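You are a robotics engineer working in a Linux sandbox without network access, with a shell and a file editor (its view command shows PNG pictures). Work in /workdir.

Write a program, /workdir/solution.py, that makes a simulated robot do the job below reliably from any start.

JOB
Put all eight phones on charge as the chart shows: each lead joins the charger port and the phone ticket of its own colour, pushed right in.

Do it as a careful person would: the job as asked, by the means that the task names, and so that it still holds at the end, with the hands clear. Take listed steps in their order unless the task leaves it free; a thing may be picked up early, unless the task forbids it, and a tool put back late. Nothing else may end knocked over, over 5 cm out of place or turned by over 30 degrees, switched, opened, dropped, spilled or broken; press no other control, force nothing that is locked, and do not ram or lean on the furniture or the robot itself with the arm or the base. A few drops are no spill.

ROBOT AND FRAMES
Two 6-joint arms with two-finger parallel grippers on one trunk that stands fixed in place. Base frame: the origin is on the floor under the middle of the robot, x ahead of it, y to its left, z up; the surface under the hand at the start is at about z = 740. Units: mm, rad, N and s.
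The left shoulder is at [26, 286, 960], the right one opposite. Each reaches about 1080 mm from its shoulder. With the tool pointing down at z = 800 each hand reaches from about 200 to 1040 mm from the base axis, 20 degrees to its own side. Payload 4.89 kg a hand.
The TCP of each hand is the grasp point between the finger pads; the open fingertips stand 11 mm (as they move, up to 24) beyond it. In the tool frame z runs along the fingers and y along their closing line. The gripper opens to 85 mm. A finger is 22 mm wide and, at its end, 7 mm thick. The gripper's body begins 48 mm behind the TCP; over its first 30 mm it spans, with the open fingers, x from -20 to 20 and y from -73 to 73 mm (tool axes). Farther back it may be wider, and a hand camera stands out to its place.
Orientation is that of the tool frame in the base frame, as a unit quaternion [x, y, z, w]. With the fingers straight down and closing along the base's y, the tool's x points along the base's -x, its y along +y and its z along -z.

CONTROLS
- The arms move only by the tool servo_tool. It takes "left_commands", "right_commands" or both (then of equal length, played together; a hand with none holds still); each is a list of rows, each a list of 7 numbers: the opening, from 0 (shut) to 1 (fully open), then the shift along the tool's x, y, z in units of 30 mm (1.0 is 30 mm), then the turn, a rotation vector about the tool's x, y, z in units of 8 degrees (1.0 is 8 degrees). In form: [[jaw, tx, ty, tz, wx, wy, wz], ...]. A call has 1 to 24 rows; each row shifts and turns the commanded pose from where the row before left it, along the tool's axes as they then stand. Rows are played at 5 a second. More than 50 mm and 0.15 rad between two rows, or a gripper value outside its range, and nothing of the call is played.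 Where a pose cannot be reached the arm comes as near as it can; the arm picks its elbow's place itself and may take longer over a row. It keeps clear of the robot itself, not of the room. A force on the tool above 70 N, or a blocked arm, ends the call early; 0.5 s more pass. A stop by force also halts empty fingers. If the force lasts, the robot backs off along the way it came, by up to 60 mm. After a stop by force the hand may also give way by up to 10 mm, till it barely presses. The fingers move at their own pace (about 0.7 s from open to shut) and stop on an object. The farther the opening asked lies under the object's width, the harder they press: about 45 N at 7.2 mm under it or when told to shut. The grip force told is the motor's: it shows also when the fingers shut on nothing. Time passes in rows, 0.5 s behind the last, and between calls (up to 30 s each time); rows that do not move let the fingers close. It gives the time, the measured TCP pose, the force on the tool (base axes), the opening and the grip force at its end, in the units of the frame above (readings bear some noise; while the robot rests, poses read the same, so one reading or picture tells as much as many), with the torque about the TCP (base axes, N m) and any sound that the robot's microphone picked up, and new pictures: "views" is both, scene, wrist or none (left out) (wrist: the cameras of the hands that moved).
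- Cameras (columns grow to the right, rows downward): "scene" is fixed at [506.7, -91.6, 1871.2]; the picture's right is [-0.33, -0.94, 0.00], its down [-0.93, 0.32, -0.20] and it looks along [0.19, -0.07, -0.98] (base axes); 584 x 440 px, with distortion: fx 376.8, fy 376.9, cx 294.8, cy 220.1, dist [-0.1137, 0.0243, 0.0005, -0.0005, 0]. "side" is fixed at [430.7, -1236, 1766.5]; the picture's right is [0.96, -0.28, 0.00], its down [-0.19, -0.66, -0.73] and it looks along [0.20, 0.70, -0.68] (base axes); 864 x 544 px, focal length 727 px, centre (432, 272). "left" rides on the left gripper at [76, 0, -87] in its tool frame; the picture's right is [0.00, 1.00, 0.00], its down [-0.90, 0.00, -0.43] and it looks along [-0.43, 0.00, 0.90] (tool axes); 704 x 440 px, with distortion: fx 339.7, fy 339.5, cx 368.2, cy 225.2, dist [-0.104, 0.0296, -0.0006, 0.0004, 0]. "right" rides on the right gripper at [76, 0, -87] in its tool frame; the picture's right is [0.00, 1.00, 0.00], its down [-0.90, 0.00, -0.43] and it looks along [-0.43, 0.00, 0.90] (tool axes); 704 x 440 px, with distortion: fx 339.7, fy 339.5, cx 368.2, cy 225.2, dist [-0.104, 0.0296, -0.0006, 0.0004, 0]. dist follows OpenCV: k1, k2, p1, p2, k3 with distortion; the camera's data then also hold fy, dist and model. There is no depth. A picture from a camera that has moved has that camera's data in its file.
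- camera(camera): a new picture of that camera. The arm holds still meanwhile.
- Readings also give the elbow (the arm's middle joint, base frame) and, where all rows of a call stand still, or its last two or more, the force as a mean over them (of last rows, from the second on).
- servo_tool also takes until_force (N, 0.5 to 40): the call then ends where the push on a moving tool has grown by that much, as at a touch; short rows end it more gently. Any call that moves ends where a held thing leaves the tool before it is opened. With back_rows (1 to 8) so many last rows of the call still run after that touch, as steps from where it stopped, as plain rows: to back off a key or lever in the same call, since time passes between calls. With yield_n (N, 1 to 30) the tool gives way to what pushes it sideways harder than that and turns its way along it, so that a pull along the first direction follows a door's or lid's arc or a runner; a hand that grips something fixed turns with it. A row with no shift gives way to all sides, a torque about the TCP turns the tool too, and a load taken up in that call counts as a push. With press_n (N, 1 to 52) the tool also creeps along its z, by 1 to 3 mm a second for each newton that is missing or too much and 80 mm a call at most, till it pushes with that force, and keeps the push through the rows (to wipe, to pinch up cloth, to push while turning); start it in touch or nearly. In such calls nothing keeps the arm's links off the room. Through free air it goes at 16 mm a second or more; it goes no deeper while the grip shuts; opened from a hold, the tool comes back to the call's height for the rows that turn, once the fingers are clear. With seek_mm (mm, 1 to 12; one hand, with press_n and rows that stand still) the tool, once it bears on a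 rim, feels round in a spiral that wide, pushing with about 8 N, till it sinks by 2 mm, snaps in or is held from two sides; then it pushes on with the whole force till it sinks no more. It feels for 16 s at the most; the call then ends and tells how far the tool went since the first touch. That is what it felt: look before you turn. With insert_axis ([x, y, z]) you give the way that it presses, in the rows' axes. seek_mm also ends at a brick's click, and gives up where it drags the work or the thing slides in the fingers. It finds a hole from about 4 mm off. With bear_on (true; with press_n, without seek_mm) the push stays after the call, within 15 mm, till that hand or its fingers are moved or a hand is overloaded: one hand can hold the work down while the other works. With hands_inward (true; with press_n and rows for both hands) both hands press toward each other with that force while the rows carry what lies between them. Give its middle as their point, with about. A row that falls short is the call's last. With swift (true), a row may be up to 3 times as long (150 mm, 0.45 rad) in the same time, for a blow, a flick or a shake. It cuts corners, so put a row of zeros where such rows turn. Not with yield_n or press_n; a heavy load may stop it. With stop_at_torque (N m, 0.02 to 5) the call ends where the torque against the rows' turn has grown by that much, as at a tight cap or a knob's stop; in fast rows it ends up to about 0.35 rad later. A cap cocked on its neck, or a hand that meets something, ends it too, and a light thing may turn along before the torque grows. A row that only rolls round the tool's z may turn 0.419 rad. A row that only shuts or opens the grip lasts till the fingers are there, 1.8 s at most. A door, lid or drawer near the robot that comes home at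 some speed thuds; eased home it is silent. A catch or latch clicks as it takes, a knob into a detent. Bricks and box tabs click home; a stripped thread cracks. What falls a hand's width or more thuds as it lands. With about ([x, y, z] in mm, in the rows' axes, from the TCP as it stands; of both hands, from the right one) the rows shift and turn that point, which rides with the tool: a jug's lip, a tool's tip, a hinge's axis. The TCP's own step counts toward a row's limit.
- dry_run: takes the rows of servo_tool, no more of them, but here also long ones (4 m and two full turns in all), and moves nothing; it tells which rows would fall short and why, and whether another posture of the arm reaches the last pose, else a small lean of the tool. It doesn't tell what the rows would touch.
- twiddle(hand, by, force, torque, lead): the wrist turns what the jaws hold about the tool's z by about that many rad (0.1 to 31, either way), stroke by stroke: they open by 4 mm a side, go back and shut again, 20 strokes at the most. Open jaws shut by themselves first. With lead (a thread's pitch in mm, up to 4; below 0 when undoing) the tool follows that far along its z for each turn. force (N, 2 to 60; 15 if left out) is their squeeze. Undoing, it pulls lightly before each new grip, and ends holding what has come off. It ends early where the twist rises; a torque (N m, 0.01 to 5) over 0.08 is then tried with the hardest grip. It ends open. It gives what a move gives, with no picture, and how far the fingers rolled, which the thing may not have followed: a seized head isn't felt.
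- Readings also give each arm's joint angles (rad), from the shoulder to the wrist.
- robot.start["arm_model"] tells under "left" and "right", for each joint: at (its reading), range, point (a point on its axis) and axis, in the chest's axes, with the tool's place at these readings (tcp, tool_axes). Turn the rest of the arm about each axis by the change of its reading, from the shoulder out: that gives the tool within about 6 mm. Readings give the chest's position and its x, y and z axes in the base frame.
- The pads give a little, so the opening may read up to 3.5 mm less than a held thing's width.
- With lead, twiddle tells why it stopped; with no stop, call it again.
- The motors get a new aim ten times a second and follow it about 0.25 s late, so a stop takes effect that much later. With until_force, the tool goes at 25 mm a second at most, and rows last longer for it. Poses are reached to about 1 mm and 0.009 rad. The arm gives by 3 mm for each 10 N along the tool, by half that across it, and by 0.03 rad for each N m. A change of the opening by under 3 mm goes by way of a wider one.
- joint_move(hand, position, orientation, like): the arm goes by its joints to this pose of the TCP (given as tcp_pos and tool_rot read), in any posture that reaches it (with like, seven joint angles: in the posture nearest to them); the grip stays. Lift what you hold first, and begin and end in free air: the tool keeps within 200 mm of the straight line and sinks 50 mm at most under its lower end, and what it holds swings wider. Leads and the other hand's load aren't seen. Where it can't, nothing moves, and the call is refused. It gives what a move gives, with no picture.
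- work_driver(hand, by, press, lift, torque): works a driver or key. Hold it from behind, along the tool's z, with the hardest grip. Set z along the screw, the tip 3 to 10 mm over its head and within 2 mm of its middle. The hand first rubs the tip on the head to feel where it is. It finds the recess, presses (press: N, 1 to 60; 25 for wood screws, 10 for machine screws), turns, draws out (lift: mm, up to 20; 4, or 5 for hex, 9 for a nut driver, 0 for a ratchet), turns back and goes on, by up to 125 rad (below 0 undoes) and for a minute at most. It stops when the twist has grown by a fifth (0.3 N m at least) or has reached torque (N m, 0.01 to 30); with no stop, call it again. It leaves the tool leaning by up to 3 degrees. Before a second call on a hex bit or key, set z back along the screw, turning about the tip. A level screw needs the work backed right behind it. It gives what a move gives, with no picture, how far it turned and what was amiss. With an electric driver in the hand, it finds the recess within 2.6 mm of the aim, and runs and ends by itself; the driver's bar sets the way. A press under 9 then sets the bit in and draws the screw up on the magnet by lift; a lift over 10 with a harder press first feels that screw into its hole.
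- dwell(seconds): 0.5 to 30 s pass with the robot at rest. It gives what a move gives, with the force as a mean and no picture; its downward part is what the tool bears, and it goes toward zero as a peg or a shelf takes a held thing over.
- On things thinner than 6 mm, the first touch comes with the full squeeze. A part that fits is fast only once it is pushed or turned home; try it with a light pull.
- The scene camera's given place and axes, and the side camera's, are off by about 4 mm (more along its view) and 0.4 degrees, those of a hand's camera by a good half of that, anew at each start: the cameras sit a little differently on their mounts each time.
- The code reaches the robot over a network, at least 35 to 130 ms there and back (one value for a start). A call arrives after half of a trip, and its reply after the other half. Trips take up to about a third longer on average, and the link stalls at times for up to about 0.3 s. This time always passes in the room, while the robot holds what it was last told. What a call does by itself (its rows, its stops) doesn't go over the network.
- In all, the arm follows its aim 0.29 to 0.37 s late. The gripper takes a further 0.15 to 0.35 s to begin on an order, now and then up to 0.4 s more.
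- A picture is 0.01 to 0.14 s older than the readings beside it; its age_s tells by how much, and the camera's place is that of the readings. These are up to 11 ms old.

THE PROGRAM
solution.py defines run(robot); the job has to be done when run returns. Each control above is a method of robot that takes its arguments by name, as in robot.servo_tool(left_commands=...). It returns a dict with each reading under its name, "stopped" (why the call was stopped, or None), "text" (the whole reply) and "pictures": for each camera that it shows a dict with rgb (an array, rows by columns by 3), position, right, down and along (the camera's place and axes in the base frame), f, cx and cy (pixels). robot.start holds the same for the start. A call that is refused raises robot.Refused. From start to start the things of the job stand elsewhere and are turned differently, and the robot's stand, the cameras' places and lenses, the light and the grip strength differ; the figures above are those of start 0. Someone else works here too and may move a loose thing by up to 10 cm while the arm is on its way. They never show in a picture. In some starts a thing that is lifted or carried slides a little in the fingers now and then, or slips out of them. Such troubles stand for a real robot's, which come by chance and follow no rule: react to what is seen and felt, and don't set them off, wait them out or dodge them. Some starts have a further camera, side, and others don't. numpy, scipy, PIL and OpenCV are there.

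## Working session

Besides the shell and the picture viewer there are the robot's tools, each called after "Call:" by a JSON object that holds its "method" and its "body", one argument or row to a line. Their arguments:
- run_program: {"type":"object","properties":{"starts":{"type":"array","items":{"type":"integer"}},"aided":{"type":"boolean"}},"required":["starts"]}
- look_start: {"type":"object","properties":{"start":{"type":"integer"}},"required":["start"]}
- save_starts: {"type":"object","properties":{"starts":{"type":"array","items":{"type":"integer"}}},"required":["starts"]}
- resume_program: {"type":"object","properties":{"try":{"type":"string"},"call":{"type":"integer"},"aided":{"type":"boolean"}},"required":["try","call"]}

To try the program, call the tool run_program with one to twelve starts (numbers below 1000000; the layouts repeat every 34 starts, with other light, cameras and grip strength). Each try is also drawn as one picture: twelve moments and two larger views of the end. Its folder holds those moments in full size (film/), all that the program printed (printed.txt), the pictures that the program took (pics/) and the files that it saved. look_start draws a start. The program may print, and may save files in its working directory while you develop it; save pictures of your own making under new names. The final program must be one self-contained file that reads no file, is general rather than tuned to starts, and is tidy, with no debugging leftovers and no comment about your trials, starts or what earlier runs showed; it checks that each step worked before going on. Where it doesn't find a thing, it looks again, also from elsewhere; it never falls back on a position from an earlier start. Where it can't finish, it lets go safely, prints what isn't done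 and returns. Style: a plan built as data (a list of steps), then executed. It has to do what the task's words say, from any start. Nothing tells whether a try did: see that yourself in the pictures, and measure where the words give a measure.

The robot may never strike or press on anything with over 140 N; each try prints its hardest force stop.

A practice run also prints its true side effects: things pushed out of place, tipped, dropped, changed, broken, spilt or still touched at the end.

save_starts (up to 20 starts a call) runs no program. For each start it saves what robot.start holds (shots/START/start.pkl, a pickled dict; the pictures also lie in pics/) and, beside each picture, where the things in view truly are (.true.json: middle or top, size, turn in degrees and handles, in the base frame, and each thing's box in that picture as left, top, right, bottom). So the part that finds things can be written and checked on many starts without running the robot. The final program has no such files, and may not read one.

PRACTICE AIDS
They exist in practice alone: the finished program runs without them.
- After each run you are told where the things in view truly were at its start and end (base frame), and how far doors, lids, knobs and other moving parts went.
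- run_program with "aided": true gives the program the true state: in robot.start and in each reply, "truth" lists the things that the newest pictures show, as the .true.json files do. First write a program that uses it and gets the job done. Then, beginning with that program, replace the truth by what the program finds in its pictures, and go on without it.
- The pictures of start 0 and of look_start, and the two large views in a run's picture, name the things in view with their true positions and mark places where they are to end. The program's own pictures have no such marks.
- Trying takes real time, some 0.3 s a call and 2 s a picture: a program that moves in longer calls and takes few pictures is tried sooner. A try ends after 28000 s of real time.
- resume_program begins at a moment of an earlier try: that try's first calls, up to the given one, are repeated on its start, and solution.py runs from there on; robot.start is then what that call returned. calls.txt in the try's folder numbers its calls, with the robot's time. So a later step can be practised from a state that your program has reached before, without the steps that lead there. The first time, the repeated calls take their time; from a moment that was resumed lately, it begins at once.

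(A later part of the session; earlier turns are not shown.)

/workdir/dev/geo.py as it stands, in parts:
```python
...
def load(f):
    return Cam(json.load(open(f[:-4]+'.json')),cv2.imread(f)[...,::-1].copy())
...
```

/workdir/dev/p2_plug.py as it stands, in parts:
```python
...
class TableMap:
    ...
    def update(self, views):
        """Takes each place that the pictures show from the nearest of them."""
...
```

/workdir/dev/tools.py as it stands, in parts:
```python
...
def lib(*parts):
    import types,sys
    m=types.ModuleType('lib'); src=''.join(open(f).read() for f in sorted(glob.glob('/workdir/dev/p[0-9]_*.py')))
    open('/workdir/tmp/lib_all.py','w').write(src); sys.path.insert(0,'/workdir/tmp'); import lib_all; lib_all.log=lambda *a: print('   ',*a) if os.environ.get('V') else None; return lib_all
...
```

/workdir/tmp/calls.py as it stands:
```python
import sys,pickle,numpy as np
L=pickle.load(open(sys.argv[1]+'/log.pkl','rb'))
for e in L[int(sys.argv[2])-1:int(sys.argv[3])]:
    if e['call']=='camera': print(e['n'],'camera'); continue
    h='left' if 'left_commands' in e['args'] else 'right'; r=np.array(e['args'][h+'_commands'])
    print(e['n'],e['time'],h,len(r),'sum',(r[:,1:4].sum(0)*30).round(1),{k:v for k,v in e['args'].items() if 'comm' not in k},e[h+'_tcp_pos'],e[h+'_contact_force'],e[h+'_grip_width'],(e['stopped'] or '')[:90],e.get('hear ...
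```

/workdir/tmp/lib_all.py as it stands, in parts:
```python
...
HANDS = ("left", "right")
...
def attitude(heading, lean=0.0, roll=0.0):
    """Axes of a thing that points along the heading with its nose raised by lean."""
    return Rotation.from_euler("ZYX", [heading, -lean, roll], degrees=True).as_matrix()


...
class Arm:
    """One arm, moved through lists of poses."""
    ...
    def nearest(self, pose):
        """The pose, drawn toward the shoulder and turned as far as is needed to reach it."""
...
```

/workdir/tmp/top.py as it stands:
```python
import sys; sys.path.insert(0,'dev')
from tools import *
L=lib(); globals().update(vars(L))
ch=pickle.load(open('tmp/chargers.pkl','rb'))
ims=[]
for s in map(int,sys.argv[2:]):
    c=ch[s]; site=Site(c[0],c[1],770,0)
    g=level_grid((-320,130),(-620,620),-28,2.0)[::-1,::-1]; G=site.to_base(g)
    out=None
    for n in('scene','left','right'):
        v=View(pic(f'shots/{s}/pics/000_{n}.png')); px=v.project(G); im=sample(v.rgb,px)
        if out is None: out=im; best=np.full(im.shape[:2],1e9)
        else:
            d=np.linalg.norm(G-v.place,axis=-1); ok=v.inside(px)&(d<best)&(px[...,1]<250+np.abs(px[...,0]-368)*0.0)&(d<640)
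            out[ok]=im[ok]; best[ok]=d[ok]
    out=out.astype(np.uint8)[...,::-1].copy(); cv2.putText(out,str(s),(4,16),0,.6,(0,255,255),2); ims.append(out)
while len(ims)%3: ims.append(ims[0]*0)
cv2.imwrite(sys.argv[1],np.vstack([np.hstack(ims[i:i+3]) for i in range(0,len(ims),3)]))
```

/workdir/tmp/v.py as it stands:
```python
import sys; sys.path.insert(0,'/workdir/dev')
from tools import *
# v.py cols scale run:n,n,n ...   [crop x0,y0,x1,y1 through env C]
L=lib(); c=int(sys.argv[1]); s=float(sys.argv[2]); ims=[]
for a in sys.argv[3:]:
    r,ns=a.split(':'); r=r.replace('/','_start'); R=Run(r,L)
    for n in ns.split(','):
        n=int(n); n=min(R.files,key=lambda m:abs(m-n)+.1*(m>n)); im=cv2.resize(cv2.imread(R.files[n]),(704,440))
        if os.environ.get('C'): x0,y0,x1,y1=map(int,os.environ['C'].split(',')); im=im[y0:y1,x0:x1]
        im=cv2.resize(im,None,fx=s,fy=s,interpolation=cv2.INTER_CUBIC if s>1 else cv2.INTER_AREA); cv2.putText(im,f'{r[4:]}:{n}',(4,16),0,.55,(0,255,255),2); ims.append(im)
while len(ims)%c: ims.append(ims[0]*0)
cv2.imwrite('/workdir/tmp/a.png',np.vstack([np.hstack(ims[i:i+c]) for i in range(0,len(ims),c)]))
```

Call:
{"method": "run_program", "body": {
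  "starts": [0,34,16,50,1]
}}

```text
start 0: the program ran to its end; ended at 494 s after 237 calls; force stops 0; side effects: none; picture: runs/016_start0/film.png
truly, at the start (base frame, mm): orange lead middle [769.0, -44.0, 779.0]; orange usb plug middle [799.0, 29.0, 744.0], turned -23.0 degrees; orange phone plug middle [832.0, 15.0, 743.0], turned -23.0 degrees; red lead middle [598.0, 37.0, 742.0]; red usb plug middle [598.0, 138.0, 744.0], turned -11.0 degrees; red phone plug middle [634.0, 134.0, 744.0], turned -11.0 degrees; yellow lead middle [710.0, -320.0, 742.0]; yellow usb plug middle [697.0, -420.0, 744.0], turned -176.0 degrees; yellow phone plug middle [733.0, -417.0, 743.0], turned -175.0 degrees; blue lead middle [709.0, 116.0, 742.0]; blue usb plug middle [677.0, 212.0, 744.0], turned 8.0 degrees; blue phone plug middle [712.0, 217.0, 743.0], turned 8.0 degrees; green lead middle [742.0, -607.0, 742.0]; green usb plug middle [775.0, -703.0, 744.0], turned -151.0 degrees; green phone plug middle [807.0, -688.0, 744.0], turned -151.0 degrees; pink lead middle [619.0, -240.0, 742.0]
truly, at the end (base frame, mm): orange lead middle [774.0, -535.0, 762.0]; orange usb plug middle [844.0, -503.0, 745.0], turned -68.0 degrees; orange phone plug middle [845.0, -489.0, 747.0], turned 1.0 degrees; red lead middle [598.0, 37.0, 742.0]; red usb plug middle [598.0, 138.0, 744.0], turned -11.0 degrees; red phone plug middle [634.0, 134.0, 744.0], turned -11.0 degrees; yellow lead middle [710.0, -320.0, 742.0]; yellow usb plug middle [697.0, -420.0, 744.0], turned -177.0 degrees; yellow phone plug middle [733.0, -417.0, 743.0], turned -175.0 degrees; blue lead middle [709.0, 116.0, 742.0]; blue usb plug middle [677.0, 212.0, 744.0], turned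 8.0 degrees; blue phone plug middle [712.0, 217.0, 743.0], turned 8.0 degrees; green lead middle [742.0, -607.0, 742.0]; green usb plug middle [775.0, -703.0, 744.0], turned -151.0 degrees; green phone plug middle [807.0, -688.0, 744.0], turned -151.0 degrees; pink lead middle [619.0, -240.0, 742.0]
plug_in orange charger: there is no room to grip the plug
plug_in orange charger: there is no room to grip the plug
troubles 7 real 1003 cpu 210

start 34: the program ran to its end; ended at 157 s after 70 calls; force stops 0; side effects: none; picture: runs/016_start34/film.png
truly, at the start (base frame, mm): orange lead middle [769.0, -44.0, 779.0]; orange usb plug middle [799.0, 29.0, 744.0], turned -23.0 degrees; orange phone plug middle [832.0, 15.0, 743.0], turned -23.0 degrees; red lead middle [598.0, 37.0, 742.0]; red usb plug middle [598.0, 138.0, 744.0], turned -11.0 degrees; red phone plug middle [634.0, 134.0, 744.0], turned -11.0 degrees; yellow lead middle [710.0, -320.0, 742.0]; yellow usb plug middle [697.0, -420.0, 744.0], turned -176.0 degrees; yellow phone plug middle [733.0, -417.0, 743.0], turned -175.0 degrees; blue lead middle [709.0, 116.0, 742.0]; blue usb plug middle [677.0, 212.0, 744.0], turned 8.0 degrees; blue phone plug middle [712.0, 217.0, 743.0], turned 8.0 degrees; green lead middle [742.0, -607.0, 742.0]; green usb plug middle [775.0, -703.0, 744.0], turned -151.0 degrees; green phone plug middle [807.0, -688.0, 744.0], turned -151.0 degrees; pink lead middle [619.0, -240.0, 742.0]
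truly, at the end (base frame, mm): orange lead middle [589.0, -464.0, 762.0]; orange usb plug middle [562.0, -348.0, 748.0], turned -166.0 degrees; orange phone plug middle [516.0, -553.0, 747.0], turned -61.0 degrees; red lead middle [598.0, 37.0, 742.0]; red usb plug middle [598.0, 138.0, 744.0], turned -11.0 degrees; red phone plug middle [634.0, 134.0, 744.0], turned -11.0 degrees; yellow lead middle [710.0, -320.0, 742.0]; yellow usb plug middle [697.0, -420.0, 744.0], turned -176.0 degrees; yellow phone plug middle [733.0, -417.0, 743.0], turned -175.0 degrees; blue lead middle [709.0, 116.0, 742.0]; blue usb plug middle [677.0, 212.0, 744.0], turned 8.0 degrees; blue phone plug middle [712.0, 217.0, 743.0], turned 8.0 degrees; green lead middle [742.0, -607.0, 742.0]; green usb plug middle [775.0, -703.0, 744.0], turned -151.0 degrees; green phone plug middle [807.0, -688.0, 744.0], turned -151.0 degrees; pink lead middle [619.0, -240.0, 742.0]
plug_in orange charger: there is no room to grip the plug
plug_in orange charger: the plug stands askew
troubles 2 real 372 cpu 89

start 16: the program ran to its end; ended at 371 s after 195 calls; force stops 0; side effects: none; picture: runs/016_start16/film.png
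truly, at the start (base frame, mm): orange lead middle [792.0, -54.0, 742.0]; orange usb plug middle [770.0, 45.0, 744.0], turned 2.0 degrees; orange phone plug middle [806.0, 46.0, 743.0], turned 2.0 degrees; red lead middle [717.0, 74.0, 742.0]; red usb plug middle [717.0, 177.0, 744.0], turned -28.0 degrees; red phone plug middle [750.0, 162.0, 744.0], turned -28.0 degrees; yellow lead middle [775.0, -286.0, 742.0]; yellow usb plug middle [732.0, -377.0, 744.0], turned 165.0 degrees; yellow phone plug middle [766.0, -386.0, 743.0], turned 165.0 degrees; blue lead middle [654.0, 113.0, 742.0]; blue usb plug middle [582.0, 184.0, 744.0], turned 35.0 degrees; blue phone plug middle [612.0, 205.0, 743.0], turned 35.0 degrees; green lead middle [682.0, -536.0, 742.0]; green usb plug middle [705.0, -637.0, 744.0], turned -142.0 degrees; green phone plug middle [735.0, -617.0, 744.0], turned -142.0 degrees; pink lead middle [642.0, -266.0, 742.0]
truly, at the end (base frame, mm): orange lead middle [792.0, -54.0, 742.0]; orange usb plug middle [770.0, 45.0, 744.0], turned 2.0 degrees; orange phone plug middle [806.0, 46.0, 743.0], turned 2.0 degrees; red lead middle [717.0, 74.0, 742.0]; red usb plug middle [717.0, 177.0, 744.0], turned -28.0 degrees; red phone plug middle [750.0, 162.0, 744.0], turned -28.0 degrees; yellow lead middle [777.0, -287.0, 742.0]; yellow usb plug middle [733.0, -378.0, 744.0], turned 158.0 degrees; yellow phone plug middle [766.0, -386.0, 743.0], turned 165.0 degrees; blue lead middle [654.0, 113.0, 742.0]; blue usb plug middle [582.0, 184.0, 744.0], turned 35.0 degrees; blue phone plug middle [612.0, 205.0, 743.0], turned 35.0 degrees; green lead middle [682.0, -536.0, 742.0]; green usb plug middle [705.0, -637.0, 744.0], turned -142.0 degrees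; green phone plug middle [735.0, -617.0, 744.0], turned -142.0 degrees; pink lead middle [642.0, -266.0, 742.0]
troubles 1 real 815 cpu 128

start 50: the program ran to its end; ended at 208 s after 98 calls; force stops 0; side effects: none; picture: runs/016_start50/film.png
truly, at the start (base frame, mm): orange lead middle [792.0, -54.0, 742.0]; orange usb plug middle [770.0, 45.0, 744.0], turned 2.0 degrees; orange phone plug middle [806.0, 46.0, 743.0], turned 2.0 degrees; red lead middle [717.0, 74.0, 742.0]; red usb plug middle [717.0, 177.0, 744.0], turned -28.0 degrees; red phone plug middle [750.0, 162.0, 744.0], turned -28.0 degrees; yellow lead middle [775.0, -286.0, 742.0]; yellow usb plug middle [732.0, -377.0, 744.0], turned 165.0 degrees; yellow phone plug middle [766.0, -386.0, 743.0], turned 165.0 degrees; blue lead middle [654.0, 113.0, 742.0]; blue usb plug middle [582.0, 184.0, 744.0], turned 35.0 degrees; blue phone plug middle [612.0, 205.0, 743.0], turned 35.0 degrees; green lead middle [682.0, -536.0, 742.0]; green usb plug middle [705.0, -637.0, 744.0], turned -142.0 degrees; green phone plug middle [735.0, -617.0, 744.0], turned -142.0 degrees; pink lead middle [642.0, -266.0, 742.0]
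truly, at the end (base frame, mm): orange lead middle [792.0, -54.0, 742.0]; orange usb plug middle [770.0, 45.0, 744.0], turned 2.0 degrees; orange phone plug middle [806.0, 46.0, 743.0], turned 2.0 degrees; red lead middle [717.0, 74.0, 742.0]; red usb plug middle [717.0, 177.0, 744.0], turned -28.0 degrees; red phone plug middle [750.0, 162.0, 744.0], turned -28.0 degrees; yellow lead middle [778.0, -287.0, 742.0]; yellow usb plug middle [733.0, -378.0, 744.0], turned 157.0 degrees; yellow phone plug middle [766.0, -386.0, 743.0], turned 165.0 degrees; blue lead middle [654.0, 113.0, 742.0]; blue usb plug middle [582.0, 184.0, 744.0], turned 35.0 degrees; blue phone plug middle [612.0, 205.0, 743.0], turned 35.0 degrees; green lead middle [682.0, -536.0, 742.0]; green usb plug middle [705.0, -637.0, 744.0], turned -142.0 degrees; green phone plug middle [735.0, -617.0, 744.0], turned -142.0 degrees; pink lead middle [642.0, -266.0, 742.0]
handover white phone: the plug slipped in the fingers
troubles 1 real 474 cpu 89

start 1: the program ran to its end; ended at 190 s after 74 calls; force stops 0; side effects: none; picture: runs/016_start1/film.png
truly, at the start (base frame, mm): orange lead middle [814.0, -11.0, 743.0]; orange usb plug middle [814.0, 62.0, 744.0], turned 33.0 degrees; orange phone plug middle [845.0, 82.0, 743.0], turned 33.0 degrees; red lead middle [757.0, 145.0, 742.0]; red usb plug middle [715.0, 237.0, 744.0], turned 14.0 degrees; red phone plug middle [750.0, 249.0, 744.0], turned 14.0 degrees; yellow lead middle [781.0, -318.0, 742.0]; yellow usb plug middle [728.0, -403.0, 744.0], turned 157.0 degrees; yellow phone plug middle [761.0, -417.0, 743.0], turned 157.0 degrees; blue lead middle [669.0, 128.0, 742.0]; blue usb plug middle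 [599.0, 201.0, 744.0], turned 34.0 degrees; blue phone plug middle [629.0, 221.0, 743.0], turned 34.0 degrees; green lead middle [865.0, -489.0, 742.0]; green usb plug middle [843.0, -589.0, 744.0], turned 178.0 degrees; green phone plug middle [879.0, -592.0, 744.0], turned 178.0 degrees; pink lead middle [670.0, -276.0, 742.0]
truly, at the end (base frame, mm): orange lead middle [814.0, -11.0, 743.0]; orange usb plug middle [814.0, 62.0, 744.0], turned 33.0 degrees; orange phone plug middle [845.0, 82.0, 743.0], turned 33.0 degrees; red lead middle [759.0, 145.0, 742.0]; red usb plug middle [715.0, 237.0, 744.0], turned 15.0 degrees; red phone plug middle [750.0, 249.0, 744.0], turned 14.0 degrees; yellow lead middle [781.0, -318.0, 742.0]; yellow usb plug middle [728.0, -403.0, 744.0], turned 157.0 degrees; yellow phone plug middle [761.0, -417.0, 743.0], turned 157.0 degrees; blue lead middle [682.0, -183.0, 751.0]; blue usb plug middle [818.0, -203.0, 770.0], turned 90.0 degrees; blue phone plug middle [668.0, -55.0, 743.0], turned 164.0 degrees; green lead middle [865.0, -489.0, 742.0]; green usb plug middle [843.0, -589.0, 744.0], turned 178.0 degrees; green phone plug middle [879.0, -592.0, 744.0], turned 178.0 degrees; pink lead middle [670.0, -276.0, 742.0]
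troubles 0 real 474 cpu 126
```

```bash
cd /workdir; for s in 1 16 50 34; do echo "## $s"; grep -v -E ' (phone|site|survey|down|ready) ' runs/016_start$s/log.txt | sed -E 's/ +[0-9]+s +[0-9]+r//' | cut -c1-170 | tail -n +4; done
```

```text
## 1
  31 p31 key [607.3 129.1 1845.8] [700.0, 215.1, 1006.7] False
  31 p31 == flip blue
  34 p31 width 3.10 [-0.9 0.9 2.4]
  38 p31 == survey_leads
  52 p52 == plug_in blue charger
  57 p57 sight right [-153.5 226.3 4.0 -54.7 0.9 -0.6] 0.97 -> [-154.0 226.7 4.0 -54.6 0.0 -0.0] 0.90
  57 p57 grip [-164.1 241.0 24.5 -54.6 0.0 0.0] 26.00 0.00
  60 p57 width 15.90 [0.0 0.4 -1.3]
  63 p63 landing [-156.2 163.6] 11.32 side 1.00 aside 0.00
  66 p66 hold [18.0 0.0 -21.0] 0.26 seen [1.2 -0.3 -1.1] [-0.1 2.9 0.0] 0.95
  70 p69 push -0.45 [-14.6 -2.5 1.1] ['snap'] False
## 16
  31 p31 key [615.7 -59.1 1886.7] [658.1, 321.9, 1025.9] True
  31 p31 == plug_in white charger
  36 p36 sight right [-217.7 -296.1 4.0 -121.8 0.7 -0.2] 0.76 -> [-218.2 -295.7 4.0 -121.9 -0.0 0.0] 0.91
  36 p36 grip [-209.0 -280.9 24.5 -121.9 0.0 0.0] 26.00 0.00
  39 p36 width 16.00 [0.2 -0.5 0.6]
  42 p42 landing [-220.2 -260.2] 29.19 side 1.00 aside 0.00
  45 p45 hold [17.3 0.0 -21.4] -0.05 seen [1.2 0.5 -1.0] [-0.2 1.9 -0.0] 0.48
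  49 p48 push -0.85 [-13.8 -0.5 2.5] ['snap'] False
  51 p48 == topple 1 0
  57 p57 sight right [2.0 -152.0 3.3 -7.3 -0.0 0.4] 0.52 -> None 0.00
  61 p61 sight right [26.0 -412.3 3.3 -81.4 -0.2 -0.7] 0.48 -> None 0.00
  69 p69 sight right [-140.6 -263.3 3.2 -64.4 -0.0 0.2] 0.60 -> [-140.2 -261.2 7.3 -60.4 3.5 67.9] 0.82
  69 p69 EDGE [-140.2 -261.2 7.3 -60.4 3.5 67.9]
  72 p69 width 7.00 [0.0 -0.3 -0.9]
  76 p73 touch [-158.3 -257.7 21.9 -60.5 0.1 45.7] [-0.1 -0.3 0.7]
  83 p82 == topple -1 0
  89 p89 sight right [108.6 -396.3 3.3 -81.7 -0.2 -0.4] 0.47 -> None 0.00
  97 p97 sight right [86.3 -110.1 3.2 83.7 -0.0 89.9] 0.68 -> [75.9 -129.1 67.2 -96.9 -15.3 86.2] 0.43
 101 p101 sight right [86.1 -156.9 3.7 -82.7 -0.2 89.9] 0.58 -> None 0.00
 101 p101 TROUBLE the plug wasn't found
 101 p101 == topple 1 85
 111 p111 sight right [-105.7 -246.2 3.2 -41.8 -0.1 0.1] 0.57 -> [-105.7 -243.3 7.2 -37.0 3.1 68.9] 0.86
 111 p111 EDGE [-105.7 -243.3 7.2 -37.0 3.1 68.9]
 114 p111 width 7.40 [0.6 -0.3 0.2]
 117 p115 twisted [698.0 -432.8 858.8 -37.0 -0.3 85.1] None
 122 p118 touch [-123.7 -247.3 21.9 -36.9 0.0 46.1] [0.4 0.9 0.3]
 129 p128 == topple -1 85
 135 p135 sight right [-96.0 -238.4 3.2 -44.2 0.1 0.0] 0.51 -> [-99.4 -241.4 6.9 -51.2 2.3 95.0] 0.74
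 135 p135 EDGE [-99.4 -241.4 6.9 -51.2 2.3 95.0]
 138 p135 width 6.80 [0.6 -0.6 -0.9]
 141 p139 twisted [680.2 -401.3 861.1 -51.3 -0.1 -84.9] None
 146 p142 touch [-141.5 -219.1 21.7 -51.3 0.1 -46.8] [-2.0 -0.4 7.5]
 153 p152 == topple 1 0
 159 p159 sight right [93.9 -157.7 3.3 -163.7 -0.2 -0.7] 0.49 -> None 0.00
 163 p163 sight right [143.6 -374.5 3.3 -81.4 -0.2 -0.5] 0.48 -> None 0.00
 169 p169 sight right [86.5 -109.3 2.6 84.3 -0.0 88.5] 0.63 -> [75.6 -126.8 69.0 -97.3 -14.1 82.9] 0.31
 173 p173 sight right [86.2 1.5 2.7 -84.5 -0.4 91.1] 0.59 -> [77.5 61.4 78.1 91.9 -7.7 71.8] 0.34
 179 p179 sight right [-152.6 -242.1 11.1 -77.9 0.1 89.4] 0.70 -> [-150.6 -242.7 6.0 -72.5 -12.1 95.1] 0.74
 179 p179 EDGE [-150.6 -242.7 6.0 -72.5 -12.1 95.1]
 182 p179 width 7.00 [-0.2 0.1 0.4]
 186 p183 touch [-165.2 -235.3 22.0 -72.6 0.1 45.8] [1.1 -0.3 1.1]
## 50
  31 p31 key [589.9 403.6 1698.0] [578.9, 187.7, 1062.4] False
  31 p31 == plug_in white charger
  36 p36 sight right [-217.6 -295.5 4.0 -122.4 0.3 -0.5] 0.81 -> [-218.0 -295.3 4.0 -122.1 -0.0 -0.0] 0.82
  36 p36 grip [-208.8 -280.5 24.5 -122.1 0.0 0.0] 26.00 0.00
  39 p36 width 15.70 [-0.5 0.6 -0.1]
  42 p42 landing [-220.2 -260.2] 29.49 side 1.00 aside 0.00
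  45 p45 hold [17.6 0.0 -20.9] 0.00 seen [0.5 0.2 -0.0] [-0.3 0.8 -0.1] 0.46
  49 p48 push 8.37 [-2.7 0.3 0.1] [] True
  52 p48 push -0.34 [-1.0 0.1 0.3] ['snap'] True
  54 p48 == handover white phone
  61 p61 sight left [-19.8 -155.1 3.3 -152.0 -0.1 -0.3] 0.59 -> None 0.00
  65 p65 sight left [29.0 -420.2 3.3 -82.6 -0.3 -0.6] 0.48 -> None 0.00
  75 p75 sight left [-135.4 -265.1 3.3 -60.3 0.1 0.4] 0.60 -> [-134.5 -264.6 6.0 -55.4 -0.0 94.6] 0.56
  75 p75 EDGE [-134.5 -264.6 6.0 -55.4 -0.0 94.6]
  78 p75 width 0.00 [0.1 -0.5 -0.1]
  82 p81 left [584.8 -276.5 927.2 0.0 -0.0 -44.9] None
  86 p85 near [-0.7 -21.9 19.3 -0.3 0.1 0.1] None
  88 p87 there [-0.4 0.7 1.0 0.2 0.1 0.1] None time: 193.2
left_tcp_pos: [585.0, -276.4, 927.2]
left_tool_rot: [0.0, 0.924, -0.382, 0.0]
left_contact_force: [0.1, 1.9, -0.5]
left_ft_torque: [-0.02, -0.01, -0.01]
left_grip_width: 0.0
left_grip_force: 34.1
left_joint angles: [0.604, 0.812, 0.0, 1.304, 2.63, 0.951, 0.773]
left_elbow: [310.3, 238.7,
  91 p90 width 0.00 [-0.4 -0.2 0.2] [0.1 0.0 0.4]
  93 p90 away None
  96 p90 TROUBLE the plug slipped in the fingers
## 34
  30 p30 key [228.8 356.8 2009.3] [646.4, 201.8, 1035.4] False
  30 p30 == plug_in orange charger
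  34 p34 sight right [27.0 264.7 4.0 66.9 0.6 0.9] 0.96 -> [26.5 266.0 4.0 66.5 0.0 -0.0] 0.97
  34 p34 TROUBLE there is no room to grip the plug
  34 p34 == free_lead orange
  40 p40 pinch right [11.0 230.2 24.3 62.6 0.0 0.0] 14.00 cost 98.60 42.38 95
  43 p40 width 2.50 [0.2 0.2 0.1]
  44 p40 strip [-215.0 -393.0] [-215.0 -150.0] 90
  50 p40 == plug_in orange charger
  56 p56 sight right [-267.9 -321.4 10.8 -173.8 0.6 98.1] 0.64 -> [-267.0 -326.4 7.9 -152.7 -18.5 -66.9] 0.40
  61 p61 sight right [-214.7 -110.6 4.0 89.9 -0.1 -0.4] 0.55 -> [-212.3 -110.8 8.7 82.7 1.8 89.1] 0.83
  61 p61 TROUBLE the plug stands askew
  61 p61 == handover orange phone
  68 p68 sight left [-264.7 -326.5 3.3 -147.4 0.2 -0.4] 0.95 -> [-268.0 -327.0 3.2 174.6 -0.0 -0.0] 0.80
  68 p68 EDGE [-268.0 -327.0 3.2 -185.4 -0.0 -0.0]
```

```bash
cd /workdir; python tmp/v.py 3 0.8 016/50:75,79,81,83,85,87,89,90,96
```

```text
(no output)
```

View /workdir/tmp/a.png

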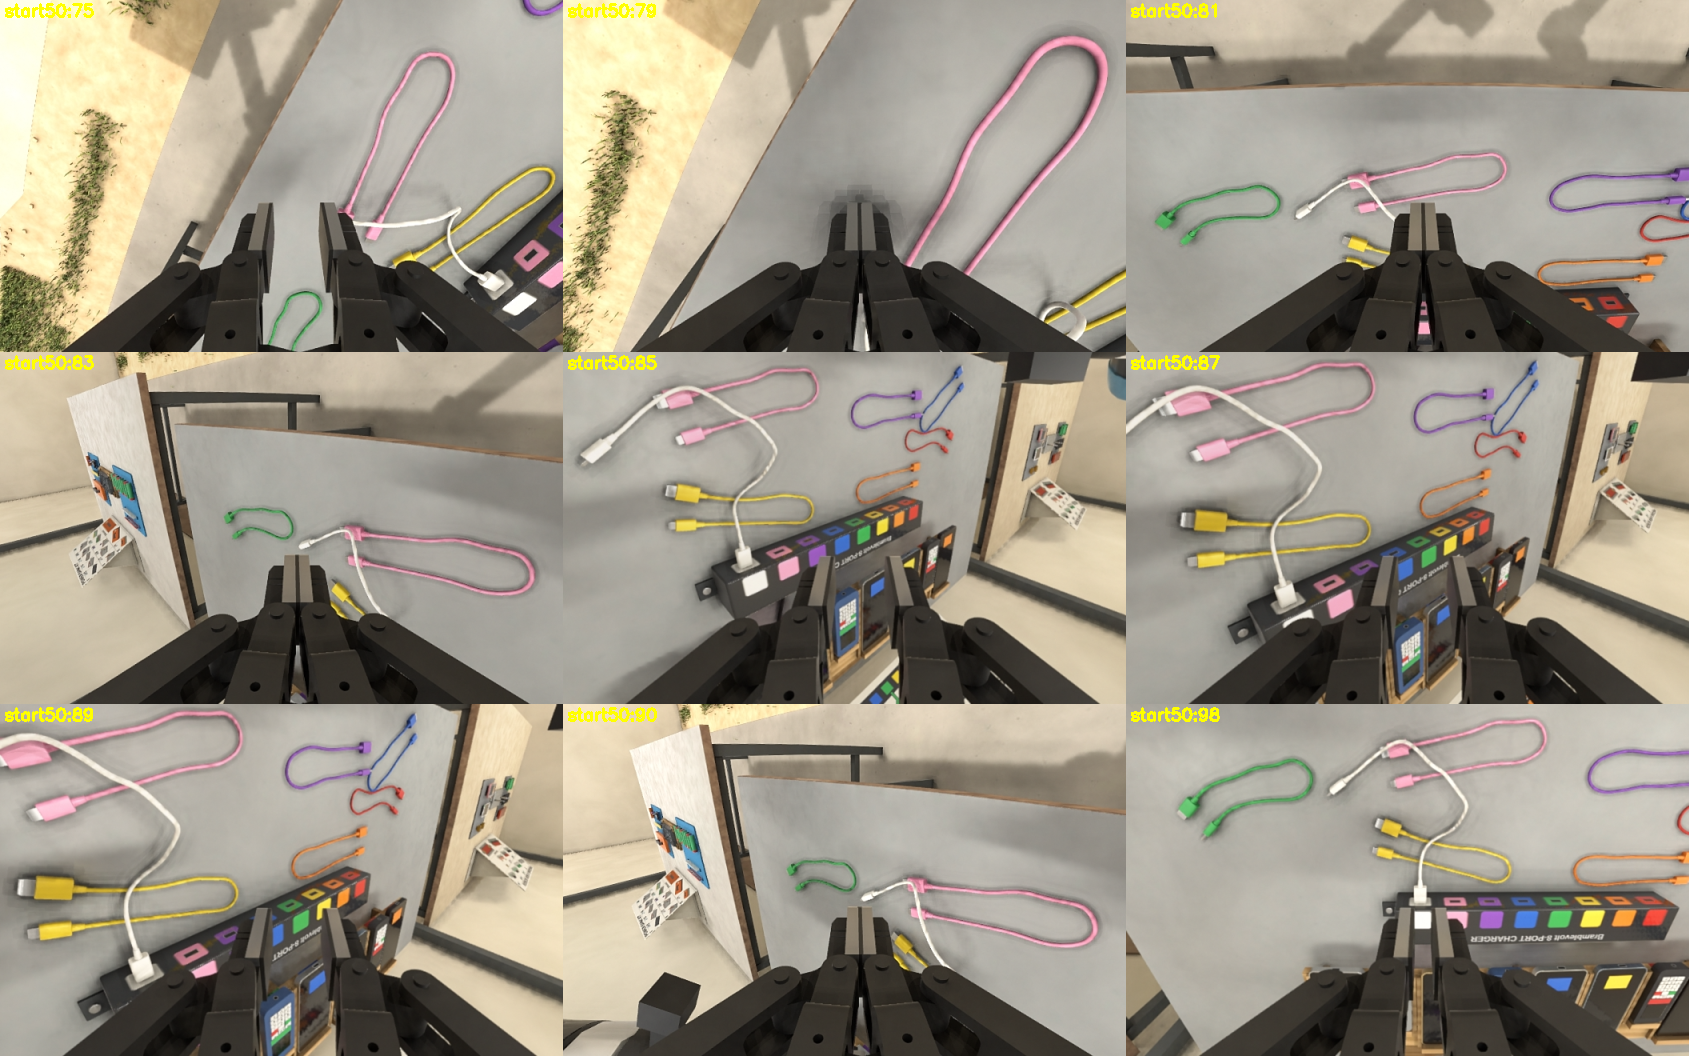

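```bash
cd /workdir; grep -E ' (site|down|EDGE) ' runs/016_start50/log.txt | cut -c1-150; python tmp/calls.py runs/016_start50 75 80 | cut -c1-220; echo; grep -v -E ' (phone|site|survey|down|ready) ' runs/016_start0/log.txt | sed -E 's/ +[0-9]+s +[0-9]+r//' | cut -c1-170 | tail -n +4 | head -40;  python tmp/v.py 3 0.8 016/0:46,52,56,60,9999 016/34:56,61,66,68
```

```text
  18 p18     27s   33r site [825.0 -180.3 771.0] -0.11 0.91 left:-0.712,2.869,-2.119,0.189,0.191,0.372 right:-0.803,1.318,0.375,-0.352,-0.059,0.184
  38 p36     97s  257r down [-0.2 0.2 0.4 0.0 -0.0 0.0] [0.0 0.4 -0.4] False
  75 p75    170s  399r EDGE [-134.5 -264.6 6.0 -55.4 -0.0 94.6]
  77 p75    179s  410r down [-100.7 136.5 1.6 0.1 -0.1 0.4] [-0.6 -0.8 0.2] False
75 camera
76 176.8 left 5 sum [-12.3  27.   95.8] {} [598.2, -315.6, 781.3] [-0.2, 0.5, 0.1] 16.4   []
77 178.8 left 6 sum [ 0.2 -2.1 13.1] {'until_force': 5} [595.8, -317.6, 769.8] [-0.6, -0.8, 0.2] 16.4   []
78 180.2 left 1 sum [0. 0. 0.] {} [595.9, -317.9, 770.3] [0.1, -0.5, -0.1] 0.0   []
79 camera
80 183.5 left 12 sum [   1.9   -5.1 -164. ] {} [586.2, -290.8, 933.0] [0.3, 0.4, 1.0] 0.0   []

  30 p30 key [506.7 -91.6 1871.2] [537.0, 161.0, 1096.2] True
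  30 p30 == plug_in orange charger
  34 p34 sight right [28.2 265.3 4.0 65.2 -0.0 -0.5] 0.96 -> [27.0 265.7 4.0 67.0 -0.0 0.0] 0.93
  34 p34 TROUBLE there is no room to grip the plug
  34 p34 == free_lead orange
  40 p40 pinch right [-25.4 152.4 87.5 13.0 0.0 0.0] 14.00 cost 118.96 4.11 125
  43 p40 width 2.00 [-0.2 -0.4 0.1]
  44 p40 strip [-215.0 -393.0] [-215.0 -150.0] 90
  50 p40 == plug_in orange charger
  56 p56 sight right [-200.6 -149.2 4.0 109.5 -0.0 -0.6] 0.61 -> [-213.0 -157.2 4.0 -164.7 -0.0 0.0] 0.35
  60 p60 sight right [-22.8 -160.8 4.0 -1.7 0.1 2.7] 0.56 -> [-92.7 -147.2 43.1 111.1 -6.2 103.3] 0.32
  66 p66 sight right [127.0 -280.5 4.4 17.0 0.1 85.3] 0.72 -> [87.3 -267.6 4.0 20.7 -0.0 0.0] 0.30
  70 p70 sight right [1.7 -87.2 4.0 2.3 0.1 1.2] 0.62 -> None 0.00
  78 p78 sight right [93.2 -265.4 4.0 20.9 -0.2 0.3] 0.72 -> [93.1 -265.2 4.0 21.7 -0.0 0.0] 0.93
  78 p78 TROUBLE there is no room to grip the plug
  78 p78 == topple 1 0
  86 p86 sight right [84.3 -254.8 4.0 6.7 0.2 90.6] 0.87 -> [81.6 -257.1 7.4 3.9 3.8 87.5] 0.78
  86 p86 EDGE [81.6 -257.1 7.4 3.9 3.8 87.5]
  87 p86 TROUBLE the right hand didn't arrive
  88 p86 == topple -1 0
  94 p94 sight right [94.4 -267.7 3.3 16.7 -0.0 -0.4] 0.71 -> [82.3 -257.0 6.0 3.6 -0.2 78.5] 0.73
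  94 p94 EDGE [82.3 -257.0 6.0 3.6 -0.2 78.5]
  95 p94 TROUBLE the right hand didn't arrive
  96 p94 == topple 1 85
 102 p102 sight right [6.5 -349.8 5.0 -117.7 -0.1 90.8] 0.49 -> [17.8 -307.4 23.9 69.4 -12.5 84.4] 0.31
 106 p106 sight right [-4.7 -358.3 6.3 -135.4 0.1 90.3] 0.48 -> [-11.6 -347.6 33.9 -142.0 4.8 81.8] 0.27
 116 p116 sight right [-20.8 -294.8 3.3 108.1 -0.3 -0.4] 0.69 -> [-14.3 -348.9 58.1 -26.5 0.6 87.8] 0.20
 124 p124 sight right [77.1 -261.5 3.3 -1.0 0.2 -2.5] 0.83 -> None 0.00
 130 p130 sight right [31.0 -313.2 3.3 -34.1 0.2 -0.2] 0.63 -> [13.3 -309.3 31.0 80.0 7.9 71.8] 0.38
 134 p134 sight right [-20.7 -275.0 3.2 148.7 -0.8 0.6] 0.61 -> None 0.00
 143 p143 TROUBLE the plug wasn't found
 143 p143 == topple -1 85
 152 p152 sight right [228.3 -313.9 3.3 -0.9 0.2 -0.1] 0.69 -> [175.7 -319.1 53.9 177.5 6.2 86.9] 0.22
 158 p158 sight right [17.4 -321.7 7.0 80.1 0.1 89.6] 0.60 -> [18.0 -317.8 32.7 52.4 -4.3 90.3] 0.26
 164 p164 sight right [-20.4 -294.5 3.3 106.6 -0.1 -0.6] 0.66 -> [-22.4 -346.3 55.1 -37.5 -5.7 95.8] 0.21
 170 p170 sight right [-22.8 -316.3 5.4 95.7 0.0 89.6] 0.56 -> [-29.0 -343.7 59.0 -50.0 6.8 98.4] 0.23
 176 p176 sight right [30.8 -312.8 3.3 -33.6 0.3 -0.1] 0.64 -> [14.1 -310.5 28.0 79.4 5.9 75.7] 0.32
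 180 p180 sight right [-20.7 -275.1 3.2 148.3 -0.6 0.6] 0.59 -> None 0.00
 186 p186 sight right [77.9 -261.6 3.3 -1.9 0.5 -1.6] 0.83 -> None 0.00
 195 p195 TROUBLE the plug wasn't found
```

View /workdir/tmp/a.png

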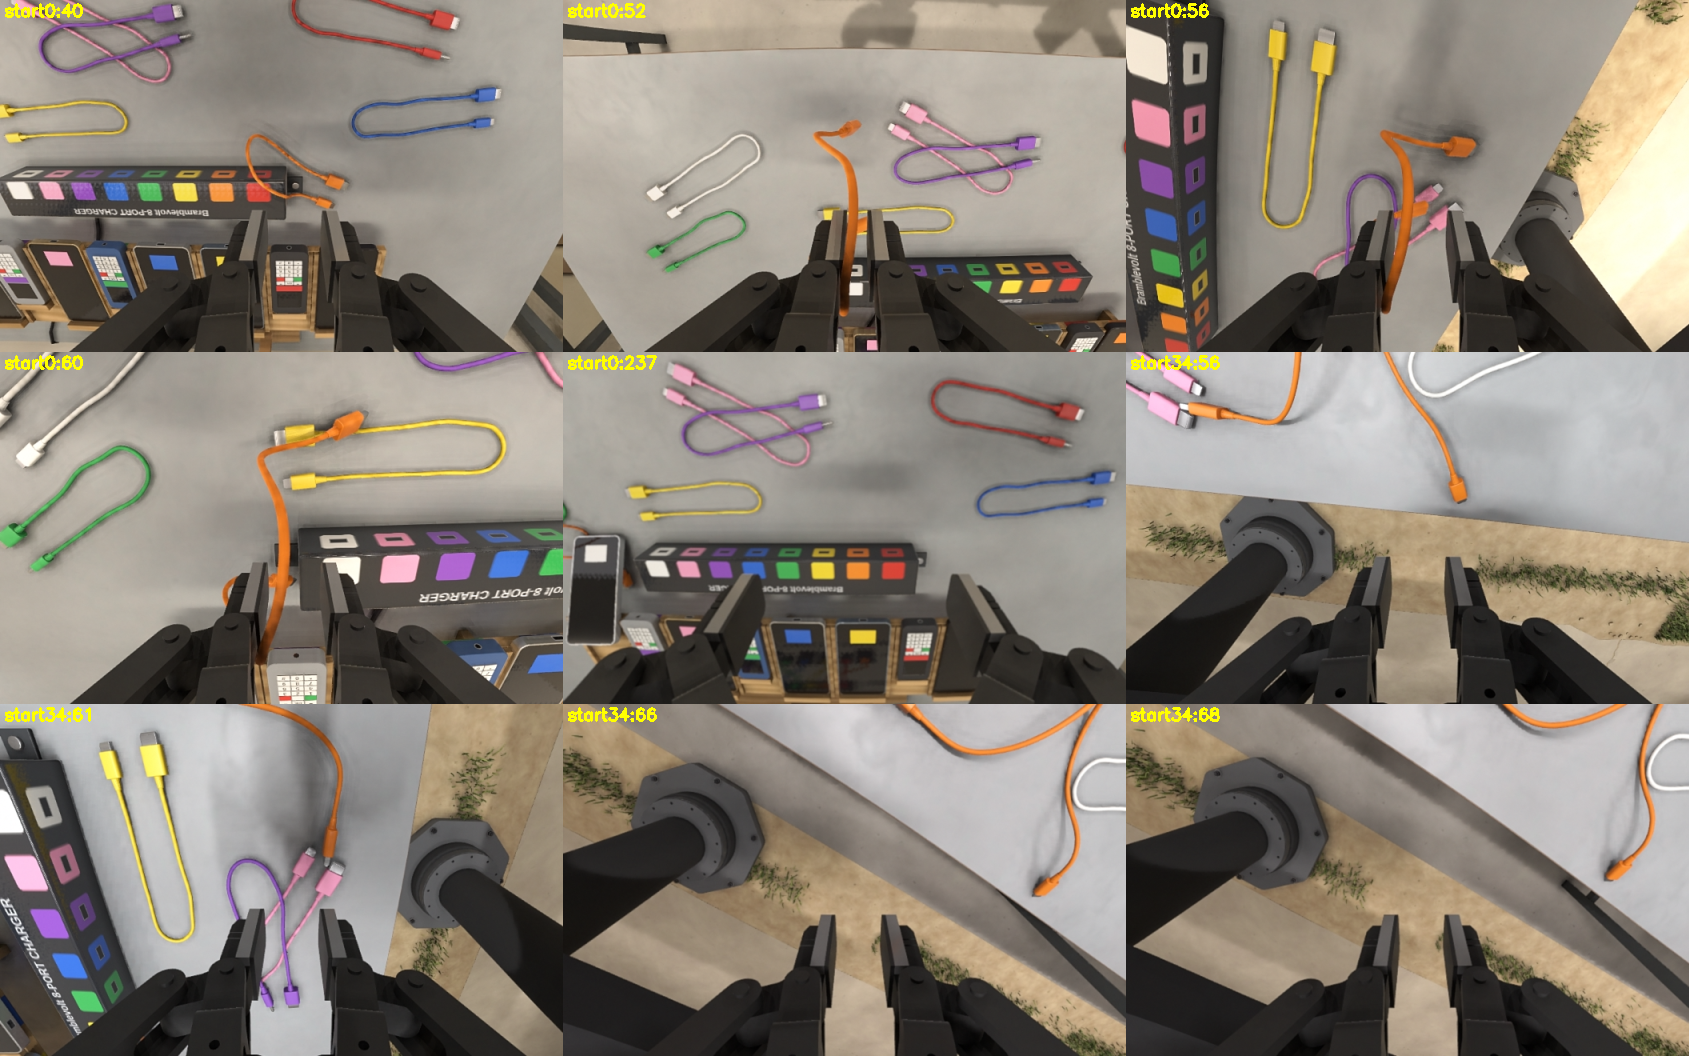

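```bash
cd /workdir; cat > tmp/e11.py <<'E'
import sys; sys.path.insert(0,'/workdir/dev')
from tools import *
L=lib(); globals().update(vars(L))
class R: start=pickle.load(open('shots/16/start.pkl','rb'))
np.set_printoptions(precision=1,suppress=True)
for h in HANDS:
    a=Arm(R,h,[]); print(h,a.shoulder,a.span,a.offset,a.tool_length,a.wrist,a.roll_limit)
    m=R.start['arm_model'][h]; print(np.array(m['point']),np.array(m['axis']),np.degrees(m['range']),m['at'],m['tcp'])
    for z in (764,900,1140):
      for lean,roll in ((0,0),(18,0),(0,-45),(0,45),(25,-45)):
        out=[]
        for b in (-50,0,50):
            p=a.nearest(np.r_[a.shoulder[:2]+1300*attitude(b)[:2,0],z,0,lean,roll]); out.append(round(np.linalg.norm(p[:2]-a.shoulder[:2])))
        print('  z',z,'lean',lean,'roll',roll,out)
    break
ch=pickle.load(open('tmp/chargers.pkl','rb')); print({s:np.round(ch[s][:2]).tolist() for s in range(34)})
E
python tmp/e11.py
```

```text
left [ 60.1 420.1 960.1] 817.0488642346218 127.03967884090383 242.11816000000002 99.96204414526342 175.00021824019274
[[ 60.  420.    0. ]
 [ 68.4 282.3   0. ]
 [ 68.4 282.3   0. ]
 [172.7 419.8 409.9]
 [550.4 442.9 307.8]
 [558.2 316.1 307.8]
 [658.  322.1 207.8]] [[ 0.   0.  -1. ]
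 [-0.1  1.   0. ]
 [ 0.   0.   0. ]
 [-0.1  1.   0. ]
 [ 0.1 -1.   0. ]
 [ 1.   0.1  0. ]
 [-0.   0.   1. ]] [[-170.  170.]
 [ -95.  112.]
 [   0.    0.]
 [   2.  164.]
 [ -66.  273.]
 [-170.  170.]
 [-175.  175.]] [-0.06091, 0.26773, 0.0, 1.56661, 1.83452, 1.57045, -0.06091] [658.0, 322.1, 65.7]
  z 764 lean 0 roll 0 [912, 912, 912]
  z 764 lean 18 roll 0 [956, 982, 958]
  z 764 lean 0 roll -45 [1020, 892, 748]
  z 764 lean 0 roll 45 [754, 896, 1012]
  z 764 lean 25 roll -45 [1050, 968, 788]
  z 900 lean 0 roll 0 [892, 892, 892]
  z 900 lean 18 roll 0 [944, 970, 944]
  z 900 lean 0 roll -45 [1022, 878, 730]
  z 900 lean 0 roll 45 [736, 888, 1014]
  z 900 lean 25 roll -45 [1058, 964, 772]
  z 1140 lean 0 roll 0 [794, 794, 794]
  z 1140 lean 18 roll 0 [858, 888, 856]
  z 1140 lean 0 roll -45 [966, 792, 632]
  z 1140 lean 0 roll 45 [642, 812, 962]
  z 1140 lean 25 roll -45 [1014, 898, 678]
{0: [775, -232], 1: [825, -180], 2: [829, -278], 3: [773, -184], 4: [775, -232], 5: [875, -230], 6: [725, -130], 7: [775, -230], 8: [825, -130], 9: [723, -280], 10: [779, -128], 11: [729, -126], 12: [825, -128], 13: [775, -234], 14: [875, -232], 15: [825, -282], 16: [825, -178], 17: [775, -182], 18: [825, -130], 19: [827, -178], 20: [777, -228], 21: [823, -128], 22: [775, -178], 23: [879, -228], 24: [773, -178], 25: [775, -230], 26: [823, -128], 27: [827, -80], 28: [869, -282], 29: [825, -130], 30: [779, -180], 31: [773, -228], 32: [873, -286], 33: [773, -232]}
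```

```bash
cd /workdir; python tmp/top.py tmp/a.png 1 4 5 6 7 8 9 10 11 12 13 14 15 17 18;  python tmp/top.py tmp/b.png 19 20 22 23 24 25 26 28 29 30 31 32 33; cat > tmp/e12.py <<'E'
import sys; sys.path.insert(0,'/workdir/dev')
from tools import *
L=lib(); globals().update(vars(L))
ch=pickle.load(open('tmp/chargers.pkl','rb'))
for s in range(34):
    class R: start=pickle.load(open(f'shots/{s}/start.pkl','rb'))
    l,r=[Arm(R,h,[]) for h in HANDS]; c=np.array(ch[s][:2])
    print(s,c.round().astype(int),l.shoulder[:2].round().astype(int),int(np.linalg.norm(c+[0,-157]-l.shoulder[:2])),int(np.linalg.norm(c+[62,269]-l.shoulder[:2])),int(np.linalg.norm(c+[62,269]-r.shoulder[:2])),end=' | ' if s%3<2 else '\n')
E
python tmp/e12.py
```

```text
0 [ 775 -232] [ 60 420] 1079 866 901 | 1 [ 825 -180] [ 60 420] 1076 890 970 | 2 [ 829 -278] [ 60 420] 1149 935 926
3 [ 773 -184] [ 60 420] 1042 844 924 | 4 [ 775 -232] [ 60 420] 1079 866 901 | 5 [ 875 -230] [ 60 420] 1147 956 989
6 [ 725 -130] [ 60 420] 970 779 917 | 7 [ 775 -230] [ 60 420] 1078 865 902 | 8 [ 825 -130] [ 60 420] 1041 873 998
9 [ 723 -280] [ 60 420] 1083 843 832 | 10 [ 779 -128] [ 60 420] 1006 829 961 | 11 [ 729 -126] [ 60 420] 970 781 922
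12 [ 825 -128] [ 60 420] 1040 872 999 | 13 [ 775 -234] [ 60 420] 1081 867 900 | 14 [ 875 -232] [ 60 420] 1148 956 988
15 [ 825 -282] [ 60 420] 1150 933 921 | 16 [ 825 -178] [ 60 420] 1074 889 971 | 17 [ 775 -182] [ 60 420] 1042 845 927
18 [ 825 -130] [ 60 420] 1041 873 997 | 19 [ 827 -178] [ 60 420] 1076 891 973 | 20 [ 777 -228] [ 60 420] 1078 866 905
21 [ 823 -128] [ 60 420] 1038 870 997 | 22 [ 775 -178] [ 60 420] 1039 843 930 | 23 [ 879 -228] [ 60 420] 1148 958 994
24 [ 773 -178] [ 60 420] 1038 842 928 | 25 [ 775 -230] [ 60 420] 1078 865 902 | 26 [ 823 -128] [ 60 420] 1038 870 997
27 [827 -80] [ 60 420] 1010 860 1028 | 28 [ 869 -282] [ 60 420] 1179 972 961 | 29 [ 825 -130] [ 60 420] 1041 873 998
30 [ 779 -180] [ 60 420] 1044 848 932 | 31 [ 773 -228] [ 60 420] 1075 862 901 | 32 [ 873 -286] [ 60 420] 1185 978 963
33 [ 773 -232] [ 60 420] 1078 864 899 | 
```

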